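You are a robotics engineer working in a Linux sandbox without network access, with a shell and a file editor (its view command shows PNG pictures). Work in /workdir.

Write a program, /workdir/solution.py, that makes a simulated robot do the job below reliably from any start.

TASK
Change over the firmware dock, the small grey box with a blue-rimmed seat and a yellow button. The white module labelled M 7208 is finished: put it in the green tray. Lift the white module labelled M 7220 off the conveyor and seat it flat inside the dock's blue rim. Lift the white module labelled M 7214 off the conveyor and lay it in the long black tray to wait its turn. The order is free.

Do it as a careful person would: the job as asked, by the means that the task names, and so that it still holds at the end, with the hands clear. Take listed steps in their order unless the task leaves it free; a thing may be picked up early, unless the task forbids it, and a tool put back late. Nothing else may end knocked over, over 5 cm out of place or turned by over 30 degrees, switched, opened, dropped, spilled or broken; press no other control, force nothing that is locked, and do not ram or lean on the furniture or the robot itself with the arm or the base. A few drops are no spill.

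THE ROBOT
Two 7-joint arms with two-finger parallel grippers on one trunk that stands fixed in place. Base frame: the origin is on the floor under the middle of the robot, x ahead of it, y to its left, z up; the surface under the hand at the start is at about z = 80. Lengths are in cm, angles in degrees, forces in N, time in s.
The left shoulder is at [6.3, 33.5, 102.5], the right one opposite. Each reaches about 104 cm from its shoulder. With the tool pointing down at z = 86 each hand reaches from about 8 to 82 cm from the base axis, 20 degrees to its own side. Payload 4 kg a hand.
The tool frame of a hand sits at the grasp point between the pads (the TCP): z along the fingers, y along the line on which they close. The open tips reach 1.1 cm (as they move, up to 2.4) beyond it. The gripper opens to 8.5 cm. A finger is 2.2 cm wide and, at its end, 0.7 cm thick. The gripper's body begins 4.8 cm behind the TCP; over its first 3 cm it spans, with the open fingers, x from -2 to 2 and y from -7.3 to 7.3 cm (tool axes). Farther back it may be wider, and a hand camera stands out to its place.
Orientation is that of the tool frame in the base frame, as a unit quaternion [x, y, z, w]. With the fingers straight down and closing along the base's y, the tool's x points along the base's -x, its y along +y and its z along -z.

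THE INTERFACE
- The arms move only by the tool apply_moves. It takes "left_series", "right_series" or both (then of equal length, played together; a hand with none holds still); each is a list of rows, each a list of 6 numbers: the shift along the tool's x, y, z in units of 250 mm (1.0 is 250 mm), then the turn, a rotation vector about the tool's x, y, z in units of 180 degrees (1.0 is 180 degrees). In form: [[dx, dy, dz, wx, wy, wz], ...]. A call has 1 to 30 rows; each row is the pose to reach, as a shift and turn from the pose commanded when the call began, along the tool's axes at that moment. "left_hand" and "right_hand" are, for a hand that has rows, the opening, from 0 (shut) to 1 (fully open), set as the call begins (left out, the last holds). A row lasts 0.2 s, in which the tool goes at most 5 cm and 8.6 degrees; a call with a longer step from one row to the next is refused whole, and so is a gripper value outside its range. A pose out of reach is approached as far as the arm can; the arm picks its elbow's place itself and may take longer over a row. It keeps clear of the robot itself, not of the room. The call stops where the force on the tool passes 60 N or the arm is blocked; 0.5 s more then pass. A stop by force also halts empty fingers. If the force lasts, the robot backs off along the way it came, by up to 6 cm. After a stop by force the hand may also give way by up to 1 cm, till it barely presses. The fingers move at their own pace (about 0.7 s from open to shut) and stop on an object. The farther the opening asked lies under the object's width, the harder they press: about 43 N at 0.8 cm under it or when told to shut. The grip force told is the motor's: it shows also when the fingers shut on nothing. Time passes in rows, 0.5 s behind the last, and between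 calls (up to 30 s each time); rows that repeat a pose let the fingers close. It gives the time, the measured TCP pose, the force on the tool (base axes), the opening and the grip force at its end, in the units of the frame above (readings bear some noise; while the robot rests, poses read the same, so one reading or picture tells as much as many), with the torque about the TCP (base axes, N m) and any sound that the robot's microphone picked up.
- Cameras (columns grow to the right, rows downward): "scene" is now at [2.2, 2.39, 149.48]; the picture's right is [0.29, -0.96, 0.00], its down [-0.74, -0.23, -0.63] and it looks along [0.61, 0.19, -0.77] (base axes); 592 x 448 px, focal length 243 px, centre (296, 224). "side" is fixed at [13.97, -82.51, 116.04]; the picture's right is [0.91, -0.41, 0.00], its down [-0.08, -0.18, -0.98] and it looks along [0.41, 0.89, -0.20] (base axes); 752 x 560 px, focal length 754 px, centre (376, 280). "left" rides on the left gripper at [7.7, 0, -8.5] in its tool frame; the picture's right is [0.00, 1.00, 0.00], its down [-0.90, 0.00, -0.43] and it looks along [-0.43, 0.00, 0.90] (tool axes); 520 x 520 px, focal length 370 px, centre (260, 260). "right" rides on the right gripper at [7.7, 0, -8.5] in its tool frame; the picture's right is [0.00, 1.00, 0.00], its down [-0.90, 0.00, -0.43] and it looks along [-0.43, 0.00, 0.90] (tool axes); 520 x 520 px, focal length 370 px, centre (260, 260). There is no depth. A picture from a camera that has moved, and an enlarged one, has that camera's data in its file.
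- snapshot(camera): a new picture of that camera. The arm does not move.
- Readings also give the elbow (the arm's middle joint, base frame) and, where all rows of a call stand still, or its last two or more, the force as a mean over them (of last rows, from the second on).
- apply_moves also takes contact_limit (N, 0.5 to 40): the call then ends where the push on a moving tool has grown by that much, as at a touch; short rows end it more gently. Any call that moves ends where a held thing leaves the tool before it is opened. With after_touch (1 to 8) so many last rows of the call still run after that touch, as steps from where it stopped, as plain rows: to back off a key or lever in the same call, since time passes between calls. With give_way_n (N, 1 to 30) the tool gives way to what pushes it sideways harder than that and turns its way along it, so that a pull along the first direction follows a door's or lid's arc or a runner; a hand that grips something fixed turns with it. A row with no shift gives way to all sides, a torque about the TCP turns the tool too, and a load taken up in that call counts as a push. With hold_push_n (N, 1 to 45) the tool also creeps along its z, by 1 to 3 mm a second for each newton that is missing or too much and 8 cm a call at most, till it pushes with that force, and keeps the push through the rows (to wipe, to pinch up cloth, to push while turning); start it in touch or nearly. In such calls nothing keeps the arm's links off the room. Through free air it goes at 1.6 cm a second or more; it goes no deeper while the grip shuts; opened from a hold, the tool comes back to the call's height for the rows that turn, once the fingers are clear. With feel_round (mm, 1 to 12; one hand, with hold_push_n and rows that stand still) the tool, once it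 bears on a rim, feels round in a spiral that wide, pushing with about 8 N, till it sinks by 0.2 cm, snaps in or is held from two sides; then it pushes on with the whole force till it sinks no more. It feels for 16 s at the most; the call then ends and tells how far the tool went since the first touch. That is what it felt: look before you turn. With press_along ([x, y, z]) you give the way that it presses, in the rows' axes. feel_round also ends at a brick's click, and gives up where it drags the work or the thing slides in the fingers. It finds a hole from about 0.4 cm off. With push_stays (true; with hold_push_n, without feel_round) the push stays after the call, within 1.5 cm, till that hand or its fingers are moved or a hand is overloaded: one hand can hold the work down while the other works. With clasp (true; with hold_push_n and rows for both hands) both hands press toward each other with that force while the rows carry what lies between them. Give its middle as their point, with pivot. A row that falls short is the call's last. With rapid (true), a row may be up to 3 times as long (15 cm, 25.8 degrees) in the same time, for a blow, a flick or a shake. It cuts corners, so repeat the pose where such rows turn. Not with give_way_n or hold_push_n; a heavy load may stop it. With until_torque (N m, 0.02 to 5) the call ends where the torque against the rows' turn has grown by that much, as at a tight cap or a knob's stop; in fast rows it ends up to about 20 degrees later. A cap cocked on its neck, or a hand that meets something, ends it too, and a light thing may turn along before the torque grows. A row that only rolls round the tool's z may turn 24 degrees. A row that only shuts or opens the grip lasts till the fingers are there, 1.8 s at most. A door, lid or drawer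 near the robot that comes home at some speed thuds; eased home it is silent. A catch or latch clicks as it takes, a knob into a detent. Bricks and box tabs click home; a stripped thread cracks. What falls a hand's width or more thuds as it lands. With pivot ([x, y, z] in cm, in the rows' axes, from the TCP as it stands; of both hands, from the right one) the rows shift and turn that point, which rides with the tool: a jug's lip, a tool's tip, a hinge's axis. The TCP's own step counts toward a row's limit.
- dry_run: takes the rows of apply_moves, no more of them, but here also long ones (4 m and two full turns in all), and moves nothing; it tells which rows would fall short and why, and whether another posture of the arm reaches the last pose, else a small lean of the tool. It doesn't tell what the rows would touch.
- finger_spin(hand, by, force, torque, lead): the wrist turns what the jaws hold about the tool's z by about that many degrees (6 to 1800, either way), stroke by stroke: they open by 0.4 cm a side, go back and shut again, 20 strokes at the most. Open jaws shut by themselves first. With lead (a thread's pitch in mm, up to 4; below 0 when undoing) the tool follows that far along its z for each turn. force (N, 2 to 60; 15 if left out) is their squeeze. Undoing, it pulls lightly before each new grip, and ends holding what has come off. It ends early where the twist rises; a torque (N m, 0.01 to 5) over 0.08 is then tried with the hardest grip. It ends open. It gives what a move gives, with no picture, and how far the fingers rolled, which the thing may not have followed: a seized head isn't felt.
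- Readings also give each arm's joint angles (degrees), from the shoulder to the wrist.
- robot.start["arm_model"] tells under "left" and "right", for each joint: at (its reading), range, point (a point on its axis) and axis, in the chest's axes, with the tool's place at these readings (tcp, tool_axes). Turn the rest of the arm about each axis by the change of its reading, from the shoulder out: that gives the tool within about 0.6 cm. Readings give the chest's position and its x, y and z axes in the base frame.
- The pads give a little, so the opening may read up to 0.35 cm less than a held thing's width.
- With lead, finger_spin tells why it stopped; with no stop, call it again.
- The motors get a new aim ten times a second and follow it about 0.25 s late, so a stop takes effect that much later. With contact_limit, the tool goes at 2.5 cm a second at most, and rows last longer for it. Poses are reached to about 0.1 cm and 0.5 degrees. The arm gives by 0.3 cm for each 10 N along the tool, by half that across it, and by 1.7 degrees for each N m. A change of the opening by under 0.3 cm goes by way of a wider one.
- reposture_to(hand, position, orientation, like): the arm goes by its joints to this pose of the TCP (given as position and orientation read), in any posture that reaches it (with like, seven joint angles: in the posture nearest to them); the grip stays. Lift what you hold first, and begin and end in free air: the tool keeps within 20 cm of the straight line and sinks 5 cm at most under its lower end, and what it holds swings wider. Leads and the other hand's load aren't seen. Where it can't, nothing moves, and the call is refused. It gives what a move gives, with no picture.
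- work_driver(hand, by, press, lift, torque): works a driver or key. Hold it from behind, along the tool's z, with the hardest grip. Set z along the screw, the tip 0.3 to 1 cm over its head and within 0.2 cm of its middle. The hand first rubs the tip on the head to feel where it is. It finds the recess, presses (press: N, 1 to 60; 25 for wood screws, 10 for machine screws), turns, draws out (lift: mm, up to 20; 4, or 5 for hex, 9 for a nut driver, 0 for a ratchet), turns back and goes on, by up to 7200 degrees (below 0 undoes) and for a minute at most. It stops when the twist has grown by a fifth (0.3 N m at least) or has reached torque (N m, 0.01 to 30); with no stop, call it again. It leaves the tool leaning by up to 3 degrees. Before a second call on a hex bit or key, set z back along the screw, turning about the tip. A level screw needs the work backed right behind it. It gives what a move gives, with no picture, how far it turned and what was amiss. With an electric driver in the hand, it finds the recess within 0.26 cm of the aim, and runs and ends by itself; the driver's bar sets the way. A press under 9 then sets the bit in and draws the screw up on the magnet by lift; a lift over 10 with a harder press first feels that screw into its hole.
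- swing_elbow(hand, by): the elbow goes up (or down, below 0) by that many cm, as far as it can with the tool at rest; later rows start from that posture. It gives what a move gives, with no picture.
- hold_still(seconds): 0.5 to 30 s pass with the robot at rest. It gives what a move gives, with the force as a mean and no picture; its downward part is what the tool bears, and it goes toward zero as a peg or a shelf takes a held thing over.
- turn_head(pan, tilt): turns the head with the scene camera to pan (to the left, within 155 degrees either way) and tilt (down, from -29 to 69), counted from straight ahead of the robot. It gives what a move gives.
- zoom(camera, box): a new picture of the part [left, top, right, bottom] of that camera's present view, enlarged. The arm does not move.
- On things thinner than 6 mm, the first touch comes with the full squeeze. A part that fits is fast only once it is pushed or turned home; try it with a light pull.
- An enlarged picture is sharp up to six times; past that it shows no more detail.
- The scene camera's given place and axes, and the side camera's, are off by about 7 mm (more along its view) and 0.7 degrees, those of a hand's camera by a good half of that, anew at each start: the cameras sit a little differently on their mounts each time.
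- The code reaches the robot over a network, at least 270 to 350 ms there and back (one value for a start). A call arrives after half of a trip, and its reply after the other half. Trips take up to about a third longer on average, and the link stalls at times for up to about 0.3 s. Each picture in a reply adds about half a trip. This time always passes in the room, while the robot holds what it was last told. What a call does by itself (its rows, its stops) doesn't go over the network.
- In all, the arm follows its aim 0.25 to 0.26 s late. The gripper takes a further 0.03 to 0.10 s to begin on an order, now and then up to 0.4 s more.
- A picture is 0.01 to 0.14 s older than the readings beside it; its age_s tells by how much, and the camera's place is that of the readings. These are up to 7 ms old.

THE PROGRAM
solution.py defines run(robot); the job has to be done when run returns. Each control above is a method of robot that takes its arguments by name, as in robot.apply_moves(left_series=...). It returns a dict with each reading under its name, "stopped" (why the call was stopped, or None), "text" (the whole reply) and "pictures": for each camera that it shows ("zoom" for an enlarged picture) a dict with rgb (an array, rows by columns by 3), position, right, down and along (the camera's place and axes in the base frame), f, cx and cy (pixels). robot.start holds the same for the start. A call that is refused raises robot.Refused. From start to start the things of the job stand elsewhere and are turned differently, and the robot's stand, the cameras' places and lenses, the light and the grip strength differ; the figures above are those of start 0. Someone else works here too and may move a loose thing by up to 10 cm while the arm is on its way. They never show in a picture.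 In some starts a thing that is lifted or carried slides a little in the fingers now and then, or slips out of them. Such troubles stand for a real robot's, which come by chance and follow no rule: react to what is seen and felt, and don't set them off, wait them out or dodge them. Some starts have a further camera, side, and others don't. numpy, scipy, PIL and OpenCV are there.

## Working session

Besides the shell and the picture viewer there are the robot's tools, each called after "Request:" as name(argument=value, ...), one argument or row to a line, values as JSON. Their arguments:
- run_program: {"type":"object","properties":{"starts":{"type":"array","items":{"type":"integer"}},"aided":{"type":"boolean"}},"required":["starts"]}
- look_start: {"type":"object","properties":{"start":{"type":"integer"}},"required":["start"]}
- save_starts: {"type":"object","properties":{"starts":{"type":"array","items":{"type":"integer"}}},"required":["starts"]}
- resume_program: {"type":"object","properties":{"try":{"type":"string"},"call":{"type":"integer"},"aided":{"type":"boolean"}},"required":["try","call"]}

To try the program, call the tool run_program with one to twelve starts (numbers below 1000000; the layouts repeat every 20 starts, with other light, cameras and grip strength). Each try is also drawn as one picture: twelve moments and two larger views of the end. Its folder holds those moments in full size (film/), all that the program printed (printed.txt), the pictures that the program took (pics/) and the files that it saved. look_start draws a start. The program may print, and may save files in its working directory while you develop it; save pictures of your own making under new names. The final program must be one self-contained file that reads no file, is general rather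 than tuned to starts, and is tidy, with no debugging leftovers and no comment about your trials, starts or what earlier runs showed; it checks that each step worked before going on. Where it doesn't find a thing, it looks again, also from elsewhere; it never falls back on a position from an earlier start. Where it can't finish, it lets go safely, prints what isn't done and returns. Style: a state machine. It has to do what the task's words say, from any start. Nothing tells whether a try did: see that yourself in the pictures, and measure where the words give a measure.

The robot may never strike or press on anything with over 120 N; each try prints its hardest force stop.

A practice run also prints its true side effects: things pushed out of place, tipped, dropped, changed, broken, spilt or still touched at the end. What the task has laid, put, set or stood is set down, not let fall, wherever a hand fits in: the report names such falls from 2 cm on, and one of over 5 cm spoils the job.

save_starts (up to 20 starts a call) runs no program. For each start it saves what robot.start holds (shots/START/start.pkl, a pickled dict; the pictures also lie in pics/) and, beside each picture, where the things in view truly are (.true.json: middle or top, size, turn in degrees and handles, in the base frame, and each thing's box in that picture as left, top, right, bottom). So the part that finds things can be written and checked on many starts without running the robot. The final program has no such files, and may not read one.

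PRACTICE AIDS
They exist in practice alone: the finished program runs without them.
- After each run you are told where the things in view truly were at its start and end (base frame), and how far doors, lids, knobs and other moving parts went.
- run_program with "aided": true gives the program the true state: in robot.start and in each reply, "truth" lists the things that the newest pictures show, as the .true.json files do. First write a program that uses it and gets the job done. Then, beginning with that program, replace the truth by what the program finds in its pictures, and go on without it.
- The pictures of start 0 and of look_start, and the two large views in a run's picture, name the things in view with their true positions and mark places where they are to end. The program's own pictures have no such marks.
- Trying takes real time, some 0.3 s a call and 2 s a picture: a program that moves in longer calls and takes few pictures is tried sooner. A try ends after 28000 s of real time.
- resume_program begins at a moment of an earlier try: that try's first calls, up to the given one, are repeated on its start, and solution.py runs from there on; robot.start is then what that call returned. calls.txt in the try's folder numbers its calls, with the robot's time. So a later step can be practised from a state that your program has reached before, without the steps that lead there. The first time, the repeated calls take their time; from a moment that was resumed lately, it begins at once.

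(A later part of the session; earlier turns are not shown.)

```bash
cd /workdir; cat src/b_vision.py
```

```text
# ------------------------------------------------------------------------------ vision

class View:
    """A picture together with its camera."""

    def __init__(self, picture, camera=None):
        self.picture = picture
        self.rgb = np.asarray(picture["rgb"], np.float32)
        self.grey = self.rgb.mean(axis=2)
        axes = np.column_stack([picture[key] for key in ("right", "down", "along")])
        self.camera = pose(picture["position"], axes) if camera is None else camera
        self.lens = np.array([[picture["f"], 0.0, picture["cx"] - 0.5],
                              [0.0, picture["f"], picture["cy"] - 0.5], [0.0, 0.0, 1.0]])
        self.clear = np.ones(self.grey.shape, np.float32)

    def project(self, points, camera=None):
        camera = self.camera if camera is None else camera
        rays = transform(np.linalg.inv(camera), points) @ self.lens.T
        return rays[..., :2] / np.maximum(rays[..., 2:], 0.5)

    def hide(self, frame, low, high):
        """Marks what a box covers as not to be trusted."""
        points = transform(frame, lattice(low, high, np.max(np.subtract(high, low)) / 12.0))
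        points = points[transform(np.linalg.inv(self.camera), points)[:, 2] > 1.0]
        if len(points):
            cv2.fillConvexPoly(self.clear, cv2.convexHull(self.project(points).astype(np.int32)), 0.0)

    def homography(self, plane, canvas):
        """Maps the pixels of a canvas, laid on the plane, to those of the picture."""
        return self.lens @ (np.linalg.inv(self.camera) @ plane)[:3, [0, 1, 3]] @ canvas.to_plane

    def rectify(self, image, plane, canvas):
        depth = (np.linalg.inv(self.camera) @ plane)[2, 3]
        excess = canvas.step * self.lens[0, 0] / max(depth, 1.0)
        if excess > 1.2:
            image = cv2.GaussianBlur(image, (0, 0), min(0.4 * excess, 5.0))
        return cv2.warpPerspective(image, self.homography(plane, canvas), canvas.size,
                                   flags=cv2.INTER_LINEAR | cv2.WARP_INVERSE_MAP)


class Canvas:
    """A grid of pixels on a plane, centred on its origin and seen from above."""

    def __init__(self, half_x, half_y, step):
        columns, rows = int(round(half_x / step)), int(round(half_y / step))
        self.step, self.size = step, (2 * columns + 1, 2 * rows + 1)
        self.to_plane = np.array([[step, 0.0, -columns * step], [0.0, -step, rows * step],
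                                  [0.0, 0.0, 1.0]])
        self.x, self.y = np.meshgrid(np.arange(-columns, columns + 1) * step,
                                     np.arange(rows, -rows - 1, -1) * step)

    def rectangle(self, half_x, half_y, x=0.0, y=0.0):
        along = np.clip((half_x - abs(self.x - x)) / self.step + 0.5, 0.0, 1.0)
        across = np.clip((half_y - abs(self.y - y)) / self.step + 0.5, 0.0, 1.0)
        return (along * across).astype(np.float32)

    def blur(self, image, sigma):
        return cv2.GaussianBlur(image, (0, 0), sigma / self.step)


def sample(image, pixels):
    return map_coordinates(image, [pixels[..., 1], pixels[..., 0]], output=float, order=1)


def correlate(image, kernel, yaw):
    """Slides the square kernel, turned by yaw, over the image."""
    size = kernel.shape[0]
    rotation = cv2.getRotationMatrix2D(((size - 1) / 2, (size - 1) / 2), float(yaw), 1.0)
    return cv2.filter2D(image, -1, cv2.warpAffine(kernel, rotation, (size, size)),
                        borderType=cv2.BORDER_CONSTANT)


def peaks(score_at, yaws, plane, canvas, count=1):
    """The best-scoring poses on a plane, at least 4 cm apart, with their scores."""
    best = np.full(canvas.x.shape, -np.inf)
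    best_yaw = np.zeros(canvas.x.shape)
    for yaw in yaws:
        score = score_at(yaw)
        best_yaw[score > best] = yaw
        best = np.maximum(best, score)
    found = []
    for _ in range(count):
        at = np.unravel_index(np.argmax(best), best.shape)
        found.append((plane @ level(canvas.x[at], canvas.y[at], 0.0, best_yaw[at]), best[at]))
        best[np.hypot(canvas.x - canvas.x[at], canvas.y - canvas.y[at]) < 4.0] = -np.inf
    return found


def edge(start, end, bright, count):
    """Points on a straight edge, each with a neighbour along it and one on its bright side."""
    points = np.linspace(start, end, count)
    along = np.subtract(end, start) / np.linalg.norm(np.subtract(end, start))
    return np.stack([points, points + 0.05 * along, points + 0.05 * np.asarray(bright)])


def silhouette(eye, profile, inset):
    """The edges that bound a rectangular body as the eye sees it, and the way each point faces.

    The profile lists the body's half sizes at a few heights. The points are 0.5 cm apart."""
    edges, facing = [], []
    for axis, side in itertools.product((0, 1), (-1, 1)):
        out, along = side * np.eye(3)[axis], np.eye(3)[1 - axis]
        middle = max((out * half_size[axis] + (0.0, 0.0, height) for half_size, height in profile),
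                     key=lambda point: (point - eye) @ out / abs(eye - point)[2])
        half = profile[0][0][1 - axis] - inset
        edges.append(edge(middle - half * along, middle + half * along, -out, int(4 * half)))
        facing += [out] * int(4 * half)
    return np.concatenate(edges, axis=1), np.array(facing)


def edge_normals(pixels):
    along = pixels[1] - pixels[0]
    normals = along[:, ::-1] * (1.0, -1.0) / np.linalg.norm(along, axis=1, keepdims=True)
    return normals * np.sign(np.sum(normals * (pixels[2] - pixels[0]), axis=1, keepdims=True))


def fit_edges(view, image, pixels_at, start, spread, searches, contrast, further=lambda x: ()):
    """Fits parameters so that the edges pixels_at(parameters) lie on the image's edges,
    and any further residuals are small.

    Returns the parameters, which edge points are in sight and which were found."""
    image = cv2.GaussianBlur(image, (0, 0), 0.8)
    clear = cv2.erode(view.clear, np.ones((5, 5)), borderValue=0)
    x = np.array(start, float)
    for search in searches:
        pixels = pixels_at(x)
        normals = edge_normals(pixels)
        offsets = np.arange(-search, search + 0.1, 0.25)
        lines = pixels[0][:, None] + offsets[:, None] * normals[:, None]
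        rise = sample(image, lines + normals[:, None]) - sample(image, lines - normals[:, None])
        rise *= sample(clear, lines) > 0.99
        pick = np.argmax(rise * np.exp(-0.5 * (offsets / search) ** 2), axis=1)
        weights = np.maximum(rise, 0.0) ** 2 * (abs(offsets - offsets[pick, None]) <= 1.5)
        targets = np.einsum("nk,nkd->nd", weights, lines) / (weights.sum(1)[:, None] + 1e-9)
        strong = rise[np.arange(len(pick)), pick] > contrast

        def misses(parameters):
            return np.sum((pixels_at(parameters)[0] - targets) * normals, axis=1)

        def residuals(parameters):
            scaled = misses(parameters)[strong] / max(0.7, search / 5.0)
            return np.r_[np.sign(scaled) * np.sqrt(np.log1p(scaled ** 2)),
                         parameters / spread, further(parameters)]

        x = least_squares(residuals, x, x_scale="jac", max_nfev=25, ftol=1e-5).x
    in_sight = sample(clear, pixels_at(x)[0]) > 0.99
    return x, in_sight, in_sight & strong & (abs(misses(x)) < 2.0)


def nominal_mount():
    sine, cosine = np.sin(np.radians(CAMERA_TILT)), np.cos(np.radians(CAMERA_TILT))
    return pose(CAMERA_PLACE, np.array([[0.0, -cosine, -sine], [1.0, 0.0, 0.0],
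                                        [0.0, -sine, cosine]]))


def calibrate_mount(picture, width):
    """How a hand camera really sits, from the pads of its open fingers.

    Returns the correction to the camera's pose and the share of pad edges that it explains."""
    view = View(picture, nominal_mount())
    edges = []
    for side in (-1.0, 1.0):
        face, near, far = (side * (width / 2 + depth) for depth in (0.0, 0.17, 0.7))
        edges += [edge((1.1, near, -2.5), (1.1, near, 0.5), (0, side, 0), 12),
                  edge((1.1, far, -2.5), (1.1, far, -0.4), (0, -side, 0), 10),
                  edge((1.1, near + side * 0.1, -2.68), (1.1, far - side * 0.1, -2.68), (0, 0, 1), 5),
                  edge((-1.1, face, -2.4), (-1.1, face, 0.5), (-1, 0, 0), 12),
                  edge((-0.6, face, 1.06), (0.6, face, 1.06), (0, 0, 1), 12)]
    edges = np.concatenate(edges, axis=1)
    image = 16.0 * np.sqrt(view.grey)
    smooth = cv2.GaussianBlur(image, (0, 0), 1.5)
    normals = edge_normals(view.project(edges))
    shifts = np.column_stack(combinations(*[np.arange(-1.7, 1.71, 0.1)] * 3))
    pixels = view.project(edges[0], view.camera @ pose(shifts))
    rise = sample(smooth, pixels + 2.5 * normals) - sample(smooth, pixels - 2.5 * normals)
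    shift = shifts[np.argmax(np.tanh(rise / 25.0).sum(axis=1))]
    change, _, found = fit_edges(view, image, lambda x: view.project(edges, view.camera @ nudge(x)),
                                 np.r_[shift, 0, 0, 0], np.repeat([0.6, 0.25], 3), (4, 3, 2), 6.0)
    return nudge(change), found.mean()


def tint(view, name):
    """An image that is near 0 on the bench and above 0.5 where it has the holder's colour."""
    bright = view.grey >= np.percentile(view.grey[view.clear > 0], 55) if view.clear.any() else True
    bench = np.median(view.rgb[bright & (view.clear == view.clear.max())], axis=0)
    red, green, blue = np.moveaxis(view.rgb / bench * min(bench.mean() / 150.0, 1.0), 2, 0)
    grey = (red + green + blue) / 3.0
    if name == "dock":
        return 2.0 * (blue - red) / (grey + 0.15) * (green > (red + blue) / 2 - 0.04)
    if name == "green tray":
        return 1.5 * (green - np.maximum(red, blue)) / (grey + 0.15)
    return (1.0 - grey) * (np.ptp(view.rgb, axis=2) < 40.0)


def dock_guesses(view, image, plane, half_size):
    """Rough poses of a blue rim with a yellow button beside it."""
    holder = HOLDERS["dock"]
    canvas, patch = Canvas(*half_size, 0.4), Canvas(12.0, 12.0, 0.4)
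    plane = raised(plane, holder.rim - plane[2, 3])
    blue = view.rectify(np.clip((image - 0.15) / 0.35, 0.0, 1.0), plane, canvas)
    yellow = np.clip((view.rgb[..., :2].min(axis=2) - view.rgb[..., 2] - 30.0) / 60.0, 0.0, 1.0)
    yellow = cv2.dilate(view.rectify(yellow, plane, canvas), np.ones((3, 3)))
    ring = patch.rectangle(*holder.outer) - patch.rectangle(*holder.inner)
    others = patch.rectangle(*np.add(holder.outer, 2.5)) - patch.rectangle(*np.add(holder.outer, 1.0))
    others += patch.rectangle(3.5, 1.6)
    button = patch.rectangle(0.8, 0.8, *YELLOW_BUTTON)
    rim = ring / ring.sum() - others / others.sum()

    def score_at(yaw):
        return correlate(blue, rim, yaw) * (0.3 + 0.7 * correlate(yellow, button / button.sum(), yaw))

    return [raised(found, -holder.rim)
            for found, score in peaks(score_at, np.arange(0, 360, 6), plane, canvas) if score > 0.2]


def tray_guesses(view, image, holder, plane, half_size):
    """Rough poses of a tray of known size, of which a part may be hidden or lie in shadow."""
    canvas, patch = Canvas(*half_size, 0.4), Canvas(19.0, 19.0, 0.4)
    height = (holder.rim + holder.foot) / 2
    plane = raised(plane, height - plane[2, 3])
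    inside = patch.rectangle(*holder.outer)
    border = patch.rectangle(*np.add(holder.outer, 2.0)) - inside
    remoteness = 0.04 * np.hypot(canvas.x / half_size[0], canvas.y / half_size[1])
    guesses = []
    for threshold in (0.35, 0.58):
        evidence = view.rectify(np.clip((image - threshold) / 0.1, -1.0, 1.0) * view.clear, plane, canvas)
        tray, bench = np.maximum(evidence, 0.0), np.maximum(-evidence, 0.0)

        def score_at(yaw):
            match = correlate(tray, inside - 0.7 * border, yaw) - correlate(bench, inside, yaw)
            return match / inside.sum() - remoteness - 1e-4 * abs(yaw)

        guesses += [raised(found, -height) for found, score in
                    peaks(score_at, np.arange(-90, 90, 3), plane, canvas, 2) if score > 0.12]
    return guesses


# A holder's pose, the length of outline found on its ends and on its sides, and the length missed.
Sighting = namedtuple("Sighting", "pose ends sides missed")


def fit_outline(view, image, holder, guess, play):
    """Refines a holder's pose, known to about `play` cm, on its outline."""
    eye = (np.linalg.inv(guess) @ view.camera)[:3, 3]
    profile = ((holder.outer, holder.rim), (np.subtract(holder.outer, holder.lip), holder.foot))
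    edges, facing = silhouette(eye, profile, 1.2)

    def moved(x):
        return guess @ level(x[0], x[1], 0.0, x[2])

    search = play * view.lens[0, 0] / np.linalg.norm(eye - (0.0, 0.0, holder.rim))
    change, in_sight, found = fit_edges(
        view, image, lambda x: view.project(transform(moved(x), edges)), np.zeros(3),
        np.array([play, play, 5.0 * play]), np.geomspace(max(search, 3.0), 3.0, 4), 0.04)
    return Sighting(moved(change), *(0.5 * found @ abs(facing[:, :2])), 0.5 * np.sum(in_sight & ~found))


def find_holder(view, name, around, half_size, known):
    """The holder's best sighting near a pose, or None. Where it was known to be is preferred."""
    holder, image = HOLDERS[name], tint(view, name)
    guesses = (dock_guesses(view, image, around, half_size) if name == "dock"
               else tray_guesses(view, image, holder, around, half_size))
    guesses += [] if known is None else [known]
    symmetry = 90.0 if np.ptp(holder.outer) < 1.0 else 180.0
    if symmetry == 90.0:
        guesses += [guess @ level(0.0, 0.0, 0.0, 90.0) for guess in guesses]

    def score(sighting):
        outline = sighting.ends + sighting.sides - 0.6 * sighting.missed
        if known is None:
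            return outline
        turned = abs((yaw_of(sighting.pose) - yaw_of(known) + symmetry / 2) % symmetry - symmetry / 2)
        return outline + 4.0 * np.exp(-gap(known, sighting.pose)[0] / 2.0) - 0.15 * turned

    best = max((fit_outline(view, image, holder, guess, 1.3) for guess in guesses), key=score, default=None)
    return best if best is not None and score(best) > 10.0 else None


class Face:
    """The print on a module's top: finds it in a picture, measures its pose and reads it."""

    FINE = Canvas(4.6, 2.6, 0.025)
    TOP = pose((0.0, 0.0, FACE_Z))
    FREE = np.array([2.0, 2.0, 4.0, 12.0, 12.0, 15.0])      # how far a fit may shift and turn
    FLAT = np.array([2.0, 2.0, 0.02, 0.1, 0.1, 15.0])
    HELD = np.array([2.0, 0.3, 2.0, 2.0, 12.0, 2.0])
    FAIR, GOOD = 0.68, 0.88             # scores of a fit
    BEVEL = ((MODULE[:2], -0.37), (MODULE[:2] - 0.35, -0.03))
    STROKES = {                         # each character as one line on a grid of 0 to 9
        "M": "00 09 40 50 99 90",
        "0": "40 11 04 05 18 49 59 88 95 94 81 50 40",
        "1": "07 59 50 00 90",
        "2": "07 28 49 79 97 85 22 01 00 90",
        "4": "70 79 69 03 02 92",
        "7": "09 99 66 43 40",
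        "8": "45 16 07 29 79 97 86 55 83 92 70 20 02 13 45",
    }

    def __init__(self):
        fine = self.FINE
        common = 0.27 * fine.rectangle(1.95, 0.175, -1.8, 1.235)        # RADIO MODULE
        common += 0.40 * fine.rectangle(1.57, 0.44, -1.8, 0.18)         # bar code
        common += 0.20 * fine.rectangle(1.16, 0.11, -1.8, -0.42)        # its digits
        common += sum(0.30 * fine.rectangle(0.08, 1.7, 1.8 + 0.45 * k) for k in range(6))
        common += self.glyph("M", -2.99, 0.26)
        self.prints = {label: common + sum(self.glyph(digit, -2.06 + 0.525 * k, 0.165)
                                           for k, digit in enumerate(label)) for label in GOALS}
        self.blank = np.mean(list(self.prints.values()), axis=0)

    def glyph(self, character, x, half_width):
        line = np.array([list(point) for point in self.STROKES[character].split()], float)
        line = (line / 4.5 - 1.0) * (half_width, 0.27) + (x, -1.165)
        pixels = cv2.perspectiveTransform(line[None], np.linalg.inv(self.FINE.to_plane))
        sheet = np.zeros(self.FINE.x.shape, np.uint8)
        cv2.polylines(sheet, np.round(8 * pixels).astype(np.int32), False, 255, 4, cv2.LINE_AA, 3)
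        return sheet.astype(np.float32) * (0.75 / 255)

    def template(self, canvas, sigma, image=None):
        image = self.FINE.blur(self.blank if image is None else image, sigma)
        return cv2.warpPerspective(image, np.linalg.inv(self.FINE.to_plane) @ canvas.to_plane,
                                   canvas.size, flags=cv2.INTER_LINEAR | cv2.WARP_INVERSE_MAP)

    @staticmethod
    def ink(view, plane, canvas):
        """How much darker than its white surroundings each spot is, and where it is white."""
        grey = view.rectify(view.grey, plane, canvas)
        size = 2 * int(0.65 / canvas.step) + 1
        white = cv2.morphologyEx(grey, cv2.MORPH_CLOSE,
                                 cv2.getStructuringElement(cv2.MORPH_ELLIPSE, (size, size)))
        bright = np.clip((white - 110.0) / 40.0, 0.0, 1.0)
        return bright * (1.0 - grey / np.maximum(white, 1.0)), bright

    def candidates(self, view, plane, half_size, yaws, count):
        """Rough poses of faces that lie in the plane."""
        canvas, patch = Canvas(half_size + 5.5, half_size + 5.5, 0.16), Canvas(5.4, 5.4, 0.16)
        ink, bright = self.ink(view, plane, canvas)
        ink = canvas.blur(ink + 0.1 * (1.0 - bright), 0.2)
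        area = patch.rectangle(4.4, 2.4)
        area /= area.sum()
        template = self.template(patch, 0.2)
        template = area * (template - np.sum(area * template))
        template /= np.sqrt(np.sum(template ** 2 / np.maximum(area, 1e-9)))

        def score_at(yaw):
            variance = correlate(ink ** 2, area, yaw) - correlate(ink, area, yaw) ** 2
            return correlate(ink, template, yaw) / np.sqrt(np.maximum(variance, 0.0) + 4e-4)

        return [face for face, score in peaks(score_at, yaws, plane, canvas, count) if score > 0.4]

    def comparison(self, view, face, sigma):
        """A function that gives the picture's difference from the print, for poses near this one.

        None if too little of the face is white. The vents may be paler than the label."""
        step = sigma / 3.0 + 0.02
        canvas, patch = Canvas(6.5, 4.5, step), Canvas(4.4, 2.2, 1.5 * step)
        ink, bright = self.ink(view, face, canvas)
        ink = canvas.blur(ink, sigma)
        points = np.dstack([patch.x, patch.y, 0.0 * patch.x]).reshape(-1, 3)
        to_canvas = np.linalg.inv(view.homography(face, canvas))

        def read(image, place):
            pixels = view.project(transform(place, points))
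            return sample(image, cv2.perspectiveTransform(pixels[None], to_canvas)[0])

        def normalised(values):
            values = values[usable] - values[usable].mean()
            return values / (np.linalg.norm(values) + 1e-6)

        usable, vents = read(canvas.blur(bright, 0.2), face) > 0.9, points[:, 0] > 1.0
        if usable.mean() < 0.55:
            return None
        template, seen = self.template(patch, sigma).ravel(), read(ink, face)
        gains = [np.std(seen[part]) / (np.std(template[part]) + 1e-6) if part.sum() > 30 else 1.0
                 for part in (usable & vents, usable & ~vents)]
        template = normalised(np.where(vents, np.clip(gains[0] / (gains[1] + 1e-6), 0.1, 1.5), 1.0) * template)
        return lambda place: normalised(read(ink, place)) - template

    def fit(self, view, face, spread):
        """Refines a face's pose on the print and on the module's outline; spread tells how far
        it may shift and turn in its own axes. Returns the pose and a score of up to 1."""
        change = np.zeros(6)
        for sigma, play, contrast in ((0.3, 0.3, np.inf), (0.22, 1.0, 5.0), (0.16, 0.4, 5.0), (0.1, 0.15, 5.0)):
            difference = self.comparison(view, face @ nudge(change), sigma)
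            if difference is None:
                return face, 0.0
            eye = (np.linalg.inv(face @ nudge(change)) @ view.camera)[:3, 3]
            edges, facing = silhouette(eye, self.BEVEL, 0.7)
            edges = edges[:, np.sum((eye - edges[0]) * facing, axis=1) < 0.5]
            change, in_sight, found = fit_edges(
                view, view.grey, lambda x: view.project(transform(face @ nudge(x), edges)), change,
                spread, [max(play * view.lens[0, 0] / np.linalg.norm(eye), 3.0)], contrast,
                lambda x: 25.0 * difference(face @ nudge(x)))
        correlation = 1.0 - 0.5 * np.sum(difference(face @ nudge(change)) ** 2)
        return face @ nudge(change), correlation - 0.3 * (1.0 - found.sum() / max(in_sight.sum(), 1))

    def read(self, view, module):
        """The label that the digits match clearly best, or None."""
        canvas = Canvas(0.85, 0.52, 0.025)
        digits = level(-0.74, -1.165, 0.0)
        grey = canvas.blur(view.rectify(view.grey, module @ self.TOP @ digits, canvas), 0.03)
        shifted = Canvas(0.58, 0.4, 0.025)
        shifted.to_plane[:2, 2] += digits[:2, 3]
        scores = {label: max(cv2.matchTemplate(-grey, self.template(shifted, sigma, image),
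                                               cv2.TM_CCOEFF_NORMED).max() for sigma in (0.04, 0.07))
                  for label, image in self.prints.items()}
        best, second = sorted(scores, key=scores.get, reverse=True)[:2]
        return best if scores[best] > 0.6 and scores[best] - scores[second] > 0.08 else None

    def find(self, view, plane, half_size, yaws, count):
        """The poses of modules whose middles lie near the plane, the best match first."""
        fits = [self.fit(view, face, self.FREE)
                for face in self.candidates(view, plane @ self.TOP, half_size, yaws, count)]
        modules = []
        for face, score in sorted(fits, key=lambda fit: -fit[1]):
            module = face @ np.linalg.inv(self.TOP)
            if score > self.FAIR and all(gap(module, other)[0] > 5.5 for other in modules):
                modules.append(module)
        return modules

    def find_again(self, view, module, spread):
        """The pose of a module that is expected about there; None if it is not to be seen."""
        best = self.fit(view, module @ self.TOP, spread)
        for tilt in (0.0, 20.0, -20.0, 40.0, -40.0):
            if best[1] > self.GOOD:
                break
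            plane = module @ pose(rotation=turn("ZXY", 0.0, 0.0, tilt)) @ self.TOP
            for face in self.candidates(view, plane, 3.5, (-8.0, 0.0, 8.0), 1):
                other = self.fit(view, face, spread)
                best = other if other[1] > best[1] + 0.02 else best
        return best[0] @ np.linalg.inv(self.TOP) if best[1] > self.FAIR else None

    def laid_on(self, view, module, floor):
        """The module's pose given that it lies flat at that height, unless the view shows otherwise."""
        eye, face = view.camera[:3, 3], (module @ self.TOP)[:3, 3]
        doubt = max(np.linalg.norm(face - eye) - 22.0, 0.0)
        if module[2, 3] - MODULE[2] - floor > 0.55 + 0.07 * doubt or tilt_of(module) > 4.5 + 0.3 * doubt:
            return module
        stretch = (floor + MODULE[2] + FACE_Z - eye[2]) / (face[2] - eye[2])
        guess = level(*(eye + stretch * (face - eye)), yaw_of(module))
        fitted, score = self.fit(view, guess, self.FLAT)
        face = fitted if score > self.FAIR else guess
        return level(*face[:2, 3], floor + MODULE[2], yaw_of(face))
```

```bash
cd /workdir; cat src/c_plan.py; cat src/d_robot.py
```

```text
# ---------------------------------------------------------------------------- planning

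def attitude(heading, roll, lean):
    """A tool's rotation: heading is the way its camera side faces, and its fingers lean so."""
    return turn("ZXY", heading, roll, np.negative(lean)) @ FINGERS_DOWN


def hover(tools):
    """Where a hand waits, and looks from, before it goes down to these poses."""
    return raised(tools, LIFT + 0.5) @ pose((0.0, 0.0, -6.0))


def way_down(tools):
    top, near = hover(tools), raised(tools, LIFT)
    return np.stack([top, (top + near) / 2, near, tools], axis=-3)


def vantage(rotation, target, distance, slant):
    """The tool pose whose camera sees the target along (slant, 0, 1) in the tool's axes."""
    return pose(target - rotation @ (np.array(CAMERA_PLACE) + distance * np.array([slant, 0.0, 1.0])),
                rotation)


def tip_depth(width):
    """How far the finger tips reach beyond the TCP."""
    return np.interp(width, (0.0, 4.0, 6.2, OPEN_WIDTH), (2.4, 2.25, 1.85, 1.05))


def finger_points(width, side):
    points = np.concatenate([lattice(*part) for part in FINGER])
    return (points + (0.0, width / 2, tip_depth(width))) * (1.0, side, 1.0)


def hand_points(width):
    return np.concatenate([finger_points(width, -1.0), finger_points(width, 1.0),
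                           *(lattice(*part) for part in HAND_BODY)])


def module_points(above=0.0):
    """Points round a module, from that far above its underside to its top."""
    points = lattice(-MODULE + (0.0, 0.0, above), MODULE, 1.3)
    return points[np.any(abs(points[:, :2]) > MODULE[:2] - 0.1, axis=1) | (points[:, 2] < above - 1.4)]


def wrist_of(side, tools):
    """The wrist's place, counted from the shoulder."""
    return tools[..., :3, 3] - WRIST_LENGTH * tools[..., :3, 2] - SHOULDERS[side]


def joints_of(side, tools):
    """The seven joint angles for these tool poses, with the elbow straight up."""
    wrist = wrist_of(side, tools)
    distance = np.linalg.norm(wrist, axis=-1)

    def corner(near, far):
        cosine = (near ** 2 + distance ** 2 - far ** 2) / (2.0 * near * distance)
        return np.degrees(np.arccos(np.clip(cosine, -1.0, 1.0)))

    azimuth = np.degrees(np.arctan2(wrist[..., 1], wrist[..., 0]))
    shoulder = np.degrees(np.arccos(wrist[..., 2] / distance)) - corner(UPPER_ARM, FOREARM)
    elbow = corner(UPPER_ARM, FOREARM) + corner(FOREARM, UPPER_ARM)
    hand = np.swapaxes(turn("ZYX", azimuth, shoulder + elbow, 0.0), -1, -2) @ tools[..., :3, :3]
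    swivel, bend, twist = np.degrees([np.arctan2(hand[..., 1, 2], hand[..., 0, 2]),
                                      np.arccos(np.clip(hand[..., 2, 2], -1.0, 1.0)),
                                      np.arctan2(-hand[..., 2, 1], hand[..., 2, 0])])
    mirror = np.sign(SHOULDERS[side][1])
    return np.stack([-mirror * azimuth, shoulder, 0.0 * elbow, elbow, mirror * swivel, bend,
                     mirror * twist], axis=-1)


def excess(value, easy, scale):
    return (np.maximum(value - easy, 0.0) / scale) ** 2


def strain(side, tools):
    """How awkward these tool poses are for the arm; infinite where it cannot take them."""
    wrist = wrist_of(side, tools)
    distance = np.linalg.norm(wrist, axis=-1)
    base, _, _, _, swivel, bend, twist = np.moveaxis(joints_of(side, tools), -1, 0)
    before_trunk = (base > 20.0) & (wrist[..., 0] < 14.0)
    cost = (excess(distance, 66.0, 5.0) + excess(-distance, -38.0, 6.0) + excess(base, 45.0, 25.0)
            + excess(abs(swivel), 70.0, 50.0) + excess(abs(twist), 110.0, 40.0)
            + excess(bend, 100.0, 12.0) + excess(-bend, -25.0, 15.0))
    able = ((REACH[0] < distance) & (distance < REACH[1]) & (bend < 115.0) & (abs(twist) < 165.0)
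            & (np.hypot(wrist[..., 0], wrist[..., 1]) > 15.0) & ~before_trunk)
    return np.where(able, cost, np.inf)


def within_reach(side, tool):
    """The pose, moved level toward the shoulder or away from it till the arm can take it."""
    wrist = wrist_of(side, tool)
    radius = np.hypot(*wrist[:2])
    radii = np.r_[max(radius, 18.0), np.arange(18.0, REACH[1], 0.25)]
    tools = pose(np.outer(radii / radius - 1.0, wrist * (1.0, 1.0, 0.0))) @ tool
    distance, bend = np.hypot(radii, wrist[2]), joints_of(side, tools)[:, 5]
    overreach = (excess(distance, REACH[1] - 0.3, 1.0) + excess(-distance, -REACH[0] - 3.0, 1.0)
                 + excess(bend, 114.0, 2.0))
    return tools[np.argmin(overreach + 0.01 * abs(radii - radius))]


def sweep(side, start, end, laps=0, arc=False):
    """Poses from start to end: on a straight line, or with the wrist circling the shoulder.

    The heading takes the short way round, and then as many more full turns as laps tells."""
    ends = np.stack([start, end])
    angles = Rotation.from_matrix(ends[:, :3, :3] @ FINGERS_DOWN).as_euler("ZXY", degrees=True)
    change = wrap(angles[1] - angles[0]) + (360.0 * laps, 0.0, 0.0)
    count = int(max(gap(start, end)[0] / 3.0, np.linalg.norm(change) / 6.0)) + 1
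    share = np.arange(1, count + 1)[:, None] / count
    rotations = turn("ZXY", *(angles[0] + share * change).T) @ FINGERS_DOWN
    positions = start[:3, 3] + share * (end - start)[:3, 3]
    if arc:
        wrists = np.log(wrist_of(side, ends)[:, :2] @ (1.0, 1.0j))
        wrists = np.exp(wrists[0] + share[:, 0] * (wrists[1] - wrists[0]))
        positions[:, :2] = (np.column_stack([wrists.real, wrists.imag]) + SHOULDERS[side][:2]
                            + WRIST_LENGTH * rotations[:, :2, 2])
    return pose(positions, rotations)


def grasp_options(askew):
    """Ways to grasp a module by its long sides: the tool's poses in the module's frame, the
    module's poses in the shut hand, and costs.

    Pads that meet it askew get to more places, but hold it only well enough to slide it."""
    varied = (((0.9, 1.45, 2.0), (0.0,), (0, -7, 7, -14, 14, -20, 20), (0, -8, 8, -14, 14))
              if askew else ((0.9, 1.45), (0.0, -0.4, 0.4), (0,), (0,)))
    heading, lean, shift, height, offset, skew, roll = combinations(
        (0, 180), (-15, 0, 15, 25, 35, 45, 52, 58), (-2.4, -1.2, 0.0, 1.2, 2.4), *varied)
    along = (shift - lean / 35.0) * np.cos(np.radians(heading))
    lowest = tip_depth(2 * MODULE[1]) * np.cos(np.radians(lean)) + 1.1 * abs(np.sin(np.radians(lean)))
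    hand = (pose(level(along, 0.0, height + 0.6 - MODULE[2])[:, :3, 3], turn("ZXY", skew, roll, 0.0))
            @ level(0.0, 0.0, lowest - 0.6) @ pose(rotation=attitude(heading, 0.0, lean)))
    costs = ((lean / 50.0) ** 2 + 0.6 * (lean < 0) + (shift / 2.0) ** 2 + 0.5 * height
             + 1.5 * abs(offset) + abs(skew) / 12.0 + abs(roll) / 6.0)
    return level(0.0, offset, 0.0) @ hand, np.linalg.inv(hand), costs


def squared(grip):
    """The nearest pose in the tool's frame in which a module's long sides lie flat on the pads."""
    along = grip[:3, 0] * (1.0, 0.0, 1.0) / np.hypot(grip[0, 0], grip[2, 0])
    across = (0.0, np.sign(grip[1, 1]), 0.0)
    return pose(grip[:3, 3] * (1.0, 0.0, 1.0), np.column_stack([along, across, np.cross(along, across)]))


def cheapest(costs, extra_costs, batch):
    """The index with the least cost + extra cost, and that sum; or None if none is finite.

    The extra costs are dear to work out, so they are asked for in batches, cheapest first."""
    order = np.argsort(costs)
    best, least = None, np.inf
    for first in range(0, len(order), batch):
        indices = order[first:first + batch]
        indices = indices[costs[indices] < least - 0.3]
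        if not len(indices):
            break
        totals = costs[indices] + extra_costs(indices, least)
        if totals.min() < least:
            best, least = indices[np.argmin(totals)], totals.min()
    return best, least


Plan = namedtuple("Plan", "goal side pick place width grip cost")


class Station:
    """What is known of the bench and the things on it, and the plans that follow from it."""

    def __init__(self):
        self.holders = {}               # name: pose
        self.modules = {}               # label: pose, of those that no hand holds

    def furniture(self):
        """The fixed things, as a frame and two corners in it."""
        return [(self.holders["dock"], (x0, y0, BENCH_Z), (x1, y1, BENCH_Z + height))
                for x0, x1, y0, y1, height in FURNITURE.values()]

    def obstacles(self, without=None):
        x0, x1, y0, y1 = BENCH_TOP
        boxes = [(self.holders["dock"], (x0, y0, 0.0), (x1, y1, BENCH_Z))] + self.furniture()
        for name, frame in self.holders.items():
            (inner_x, inner_y), (x, y), _, floor, rim, _ = HOLDERS[name]
            boxes += [(frame, (x0, y0, 0.0), (x1, y1, top)) for x0, x1, y0, y1, top in (
                (-x, x, -y, y, floor), (-x, -inner_x, -y, y, rim), (inner_x, x, -y, y, rim),
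                (-x, x, -y, -inner_y, rim), (-x, x, inner_y, y, rim))]
        return boxes + [(module, -MODULE, MODULE) for label, module in self.modules.items()
                        if label != without]

    def clearances(self, poses, points, without=None):
        """For each row of poses, how near the points come to each obstacle, up to 3 cm."""
        cloud = transform(poses, points).reshape(len(poses), -1, 3).astype(np.float32)
        bounds = corners(cloud.min(axis=(0, 1)), cloud.max(axis=(0, 1)))
        boxes = self.obstacles(without)
        result = np.full((len(poses), len(boxes)), 3.0)
        for column, (frame, low, high) in enumerate(boxes):
            inverse = np.linalg.inv(frame @ pose(np.add(low, high) / 2)).astype(np.float32)
            half = (np.subtract(high, low) / 2).astype(np.float32)
            span = transform(inverse, bounds)
            if np.all(np.maximum(span.min(axis=0), -span.max(axis=0)) < half + 3.0):
                x, y, z = np.moveaxis(abs(transform(inverse, cloud)) - half, -1, 0)
                outside = np.sqrt(sum(np.maximum(axis, 0.0) ** 2 for axis in (x, y, z)))
                inside = np.minimum(np.maximum(np.maximum(x, y), z), 0.0)
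                result[:, column] = np.minimum((outside + inside).min(axis=1), 3.0)
        return result

    def crowding(self, poses, points, without=None):
        clearances = self.clearances(poses, points, without)
        return np.where(clearances.min(axis=1) > 0.2, excess(-clearances, -1.2, 1.1).sum(axis=1), np.inf)

    def on_belt(self, point):
        x, y, _ = transform(np.linalg.inv(self.holders["dock"]), point[None])[0]
        return BELT[0] < x < BELT[1] and BELT[2] < y < BELT[3]

    def floor_under(self, point):
        """The height of the surface that a module would lie on at this place."""
        if self.on_belt(point) and point[2] > BELT_Z - 3.0:
            return BELT_Z
        for name, frame in self.holders.items():
            if np.all(abs(transform(np.linalg.inv(frame), point[None])[0, :2]) < HOLDERS[name].inner):
                return HOLDERS[name].floor
        return BENCH_Z

    def margin(self, name, modules):
        """How far inside a holder's walls these modules' corners are."""
        points = transform(np.linalg.inv(self.holders[name]) @ modules, corners(-MODULE, MODULE))
        return np.min(HOLDERS[name].inner - abs(points[..., :2]), axis=(-1, -2))

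    def rests_in(self, goal, module):
        """Whether the module lies flat on the floor of that holder, or of the bench."""
        floor = BENCH_Z if goal == "bench" else HOLDERS[goal].floor
        underside = transform(module, corners(-MODULE, MODULE * (1.0, 1.0, -1.0)))
        if np.any(abs(underside[:, 2] - floor) > 0.65):
            return False
        if goal == "dock" and abs(wrap(yaw_of(module) - yaw_of(self.holders[goal]))) > 10.0:
            return False
        return goal == "bench" or self.margin(goal, module) > -0.6

    def slides(self, label):
        """Poses to which a module may be slid so that it is easy to grasp squarely, with costs."""
        module, body = self.modules[label], module_points(1.2)
        x, y, yaw = combinations(np.arange(-8, 9, 2.0), np.arange(-8, 9, 2.0), np.arange(-60, 61, 15))
        ways = (pose(module[:3, 3]) @ level(*(np.outer(part, np.linspace(0.2, 1.0, 5))
                                              for part in (x, y, 0 * x, yaw)))
                @ pose(rotation=module[:3, :3]))
        spots = ways[:, -1]
        room = min(0.5, self.clearances(module[None], body, label).min() - 0.1)
        free = self.clearances(ways, body, label).min(axis=1) > room
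        heading, lean = combinations((0, 180), (0, 25, 45))
        tools = hover(spots[:, None] @ pose(rotation=attitude(heading, 0.0, lean)))
        ease = np.min([strain(side, tools) + (lean / 50.0) ** 2 for side in SHOULDERS], axis=(0, 2))
        costs = (2.0 * ease + self.crowding(spots, lattice((-2.5, -4.9, 0.0), (2.5, 4.9, 1.5), 1.3), label)
                 + np.hypot(x, y) / 15.0 + abs(yaw) / 90.0
                 + np.hypot(*(spots[:, :2, 3] - BENCH_MIDDLE).T) / 50.0)
        best = np.argsort(costs[free])[:80]
        return spots[free][best], costs[free][best]

    def spots(self, goal, label):
        """Poses in which a module may be left there, with costs."""
        if goal == "aside":
            return self.slides(label)
        dock = self.holders["dock"]
        if goal == "dock":
            return dock @ level([0.0], 0.0, HOLDERS[goal].floor + MODULE[2]), np.zeros(1)
        if goal == "bench":
            x, y, yaw = combinations(np.arange(-60, 20, 4.0), np.arange(-25, 1, 4.0), np.arange(0, 360, 30))
            spots = dock @ level(x, y, BENCH_Z + MODULE[2], yaw)
            free = np.ones(len(spots), bool)
            for name, frame in self.holders.items():
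                offsets = transform(np.linalg.inv(frame), spots[:, :3, 3])[:, :2]
                free &= np.any(abs(offsets) > np.add(HOLDERS[name].outer, 6.0), axis=1)
            return spots[free], np.hypot(*(spots[free, :2, 3] - BENCH_MIDDLE).T) / 12.0
        holder = HOLDERS[goal]
        x, y, yaw = combinations(np.linspace(-1, 1, 7) * (holder.inner[0] - 4.5),
                                 (-1.8, 0.0, 1.8), np.arange(0, 360, 10))
        spots = self.holders[goal] @ level(x, y, holder.floor + MODULE[2], yaw)
        margin = self.margin(goal, spots)
        costs = (excess(-margin, -2.5, 1.2) + 0.8 * abs(np.sin(np.radians(2 * yaw)))
                 + 0.05 * np.hypot(x, y))
        return spots[margin > 0.8], costs[margin > 0.8]

    def placement(self, side, grip, spots, costs, label, near=None):
        """The best tool pose for leaving a module, held with this grip, at one of the spots; its cost."""
        tools = spots @ np.linalg.inv(grip)
        ways = way_down(tools)
        costs = costs + strain(side, ways[:, [0, 2, 3]]).max(axis=1)
        if near is not None:
            costs += detour(near, tools)
        hand = np.concatenate([hand_points(2 * MODULE[1]), finger_points(RELEASE_WIDTH, -1.0),
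                               finger_points(RELEASE_WIDTH, 1.0), transform(grip, module_points(1.2))])
        best, cost = cheapest(costs, lambda indices, _: self.crowding(ways[indices], hand, label), 12)
        return (None if best is None else tools[best]), cost

    def plan(self, label, goal, tools_now, barred):
        """The best way to take a module to the goal with one grasp; None if there is none."""
        module, spots = self.modules[label], self.spots(goal, label)
        picks, grips, grasp_costs = grasp_options(askew=goal == "aside")
        picks, width = module @ picks, OPEN_WIDTH if goal == "aside" else RELEASE_WIDTH
        ways = way_down(picks)
        body = module_points(1.2)
        room = min(0.2, self.clearances(module[None], body, label).min() - 0.1)
        plans = []
        for side, tool in tools_now.items():
            costs = grasp_costs + strain(side, ways[:, [0, 2, 3]]).max(axis=1) + detour(tool, ways[:, 0])
            for other_side, pick in barred:
                costs[(other_side == side) & (detour(pick, picks) < 0.25)] = np.inf
            placements = {}

            def extra_costs(indices, least):
                extra = self.crowding(ways[indices], hand_points(width))
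                extra += self.crowding(picks[indices], hand_points(2 * MODULE[1]), label)
                lifted = self.clearances(ways[indices] @ grips[indices, None], body, label)
                extra[lifted.min(axis=1) < room] = np.inf
                for row in np.flatnonzero(costs[indices] + extra < least):
                    grip = grips[indices[row]]
                    if grip.tobytes() not in placements:
                        placements[grip.tobytes()] = self.placement(side, grip, *spots, label)
                    extra[row] += placements[grip.tobytes()][1]
                return extra

            best, cost = cheapest(costs, extra_costs, 12)
            if best is not None:
                place, _ = placements[grips[best].tobytes()]
                plans.append(Plan(goal, side, picks[best], place, width, grips[best], cost))
        return min(plans, key=lambda plan: plan.cost, default=None)

    def best_plan(self, label, tools_now, barred):
        """A module's trip to its goal; or, where that is much easier, a first step toward it."""
        best, least = None, np.inf
        for goal, penalty in ((GOALS[label], 0.0), ("bench", 3.5), ("aside", 4.0)):
            plan = self.plan(label, goal, tools_now, barred) if least > penalty + 3.0 else None
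            if plan is not None and plan.cost + penalty < least:
                best, least = plan, plan.cost + penalty
        return best

    def routes(self, side, start, end, points):
        """Paths on which the points, which ride with the tool, keep clear; the easiest first."""
        wanted = np.minimum(self.clearances(np.stack([start, end]), points).min(axis=0) - 0.3, 2.0)
        found = []
        for climb in (0.0, 3.0, 6.0, 10.0, 15.0, 22.0):
            height = min(start[2, 3], end[2, 3]) + climb
            first, last = (within_reach(side, raised(tool, height - tool[2, 3])) if tool[2, 3] < height
                           else tool for tool in (start, end))
            for laps, arc in itertools.product((0, -1, 1), (False, True)):
                path = np.concatenate([sweep(side, start, first), sweep(side, first, last, laps, arc),
                                       sweep(side, last, end)])
                jumps = np.sum(abs(np.diff(joints_of(side, path), axis=0)) > 60.0)
                cost = np.minimum(strain(side, path), 15.0).mean() + 10.0 * jumps + 0.1 * len(path) + arc
                found.append((cost, path))
        found.sort(key=lambda entry: entry[0])
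        return (path for _, path in found if np.all(self.clearances(path[None], points) > wanted))


def detour(tool, tools):
    """The cost of going from one tool pose to others: it rises quickly, then levels off."""
    turned = np.linalg.norm(tools[..., :3, :3] - tool[:3, :3], axis=(-1, -2))
    return 0.7 * np.tanh(np.linalg.norm(tools[..., :3, 3] - tool[:3, 3], axis=-1) / 25.0 + turned)


# ---------------------------------------------------------------------------- the robot

class Mishap(Exception):
    """A step did not end as it should."""


class Camera:
    def __init__(self, robot, name):
        self.robot, self.name = robot, name
        self.correction = np.eye(4)
        self.whole = None

    def view(self, picture):
        view = View(picture)
        view.camera = view.camera @ self.correction
        return view

    def look(self):
        self.whole = self.view(self.robot.snapshot(camera=self.name)["pictures"][self.name])
        return self.whole

    def zoom(self, point, half_size):
        """An enlarged view round a point; the camera must be where it was at its last look."""
        depth = transform(np.linalg.inv(self.whole.camera), point[None])[0, 2]
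        size = np.array(self.whole.grey.shape[::-1], float)
        half = size / 2 * np.clip(2.0 * half_size * self.whole.lens[0, 0] / depth / size[1], 0.12, 0.9)
        middle = np.clip(self.whole.project(point[None])[0], half, size - half)
        box = [int(value) for value in np.r_[middle - half, middle + half]]
        return self.view(self.robot.zoom(camera=self.name, box=box)["pictures"]["zoom"])


class Arm:
    def __init__(self, robot, side):
        self.robot, self.side = robot, side
        self.camera = Camera(robot, side)
        self.grip = None                # the pose in the tool's frame of the module that it holds
        outward = np.sign(SHOULDERS[side][1])
        self.rest = pose((22.0, 62.0 * outward, 112.0), attitude(61.0 * outward, 0.0, 0.0))
        self.ready = pose((48.0, 28.0 * outward, SAFE_Z), attitude(0.0, 0.0, 0.0))
        self.update(robot.start)

    def update(self, reply):
        position, orientation, self.width, self.elbow, self.joints = (
            reply[f"{self.side}_{name}"]
            for name in ("position", "orientation", "grip_width", "elbow", "joint angles"))
        self.tool = pose(position, Rotation.from_quat(orientation).as_matrix())
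        return reply

    def is_at(self, tool, distance=1.0, angle=3.0):
        return np.all(np.less(gap(self.tool, tool), (distance, angle)))

    def is_gripping(self, slack=0.5):
        return -0.5 < self.width - 2 * MODULE[1] < slack

    def check_hold(self):
        if self.grip is not None and not self.is_gripping():
            raise Mishap("the module has slipped out of the fingers")

    def is_cramped(self):
        """Whether the wrist is nearer to the end of its turn than it need be."""
        easiest = abs(joints_of(self.side, self.tool)[[4, 6]])
        return np.any(np.abs(self.joints)[[4, 6]] > np.maximum(easiest + 8.0, 155.0))

    def rows(self, path):
        steps = np.linalg.inv(self.tool) @ path
        turns = Rotation.from_matrix(steps[:, :3, :3]).as_rotvec() / np.pi
        for row in range(1, len(turns)):
            if np.linalg.norm(turns[row] - turns[row - 1]) > 1.0:      # the turn has passed 180 degrees
                turns[row] *= 1.0 - 2.0 / np.linalg.norm(turns[row])
        return {f"{self.side}_series": np.hstack([steps[:, :3, 3] / 25.0, turns]).tolist()}

    def paced(self, path, step):
        """The path, cut into steps that one row may take."""
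        poses = [self.tool]
        for target in path:
            start = poses[-1]
            change = np.linalg.inv(start) @ target
            change = np.r_[change[:3, 3], Rotation.from_matrix(change[:3, :3]).as_rotvec(degrees=True)]
            efforts = np.divide(gap(start, target), (step, 6.5))
            count = int(np.ceil(efforts.max() - 0.01))
            poses += [start @ nudge(change * k / count) for k in range(1, count + 1)]
        return np.array(poses[1:])

    def can_follow(self, path):
        chosen = np.unique(np.linspace(0, len(path) - 1, 30).round().astype(int))
        return "would fall short:" not in self.robot.dry_run(**self.rows(path[chosen]))["text"]

    def play(self, path, step, **options):
        """Moves along the path; returns why the robot stopped early, if it did."""
        poses = self.paced(path, step)
        for first in range(0, len(poses), 30):
            part = poses[first:first + 30]
            stopped = self.update(self.robot.apply_moves(**self.rows(part), **options))["stopped"]
            self.check_hold()
            if stopped:
                return stopped
            if not self.is_at(part[-1]):
                raise Mishap(f"the {self.side} hand fell short of its way")
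        return None

    def follow(self, path, step=3.5):
        stopped = self.play(path, step)
        if stopped:
            raise Mishap(stopped)

    def cruise(self, path):
        """Follows a long path in legs, and between them keeps the elbow up over the bench."""
        for leg in np.array_split(path, int(np.ceil(len(path) / 14))):
            self.follow(leg)
            shoulder = np.radians(joints_of(self.side, self.tool)[1])
            slack = SHOULDERS[self.side][2] + UPPER_ARM * np.cos(shoulder) - self.elbow[2]
            if slack > 4.0 and self.elbow[2] < ELBOW_Z:
                self.update(self.robot.swing_elbow(hand=self.side, by=float(slack - 1.0)))

    def feel(self, tool, step):
        """Goes slowly toward the pose; tells whether a touch has stopped the hand."""
        return self.play([tool], step, contact_limit=TOUCH) is not None

    def back_away(self):
        """Goes straight up from where it took or left a module, and then back along the fingers."""
        self.follow([raised(self.tool, LIFT), within_reach(self.side, hover(self.tool))], 1.5)

    def set_width(self, width):
        command = {f"{self.side}_series": [[0.0] * 6], f"{self.side}_hand": float(width / OPEN_WIDTH)}
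        self.update(self.robot.apply_moves(**command))

    def swing_to(self, tool):
        """Goes through free air by the joints, into a posture with the elbow up."""
        self.update(self.robot.reposture_to(
            hand=self.side, position=tool[:3, 3].tolist(),
            orientation=Rotation.from_matrix(tool[:3, :3]).as_quat().tolist(),
            like=joints_of(self.side, tool).tolist()))
        if not self.is_at(tool, 1.5, 4.0):
            raise Mishap(f"the {self.side} hand fell short of its way")

    def look(self):
        """A view from the hand, in which the fingers and what they hold are marked as hidden."""
        view = self.camera.look()
        for side in (-1.0, 1.0):
            finger = finger_points(self.width, side)
            view.hide(self.tool, finger.min(axis=0) * (0.7, 1.0, 1.0) - 0.2,
                      finger.max(axis=0) * (0.7, 1.0, 1.0) + 0.2)
        view.hide(self.tool, *HAND_BODY[0][:2])
        return view
```

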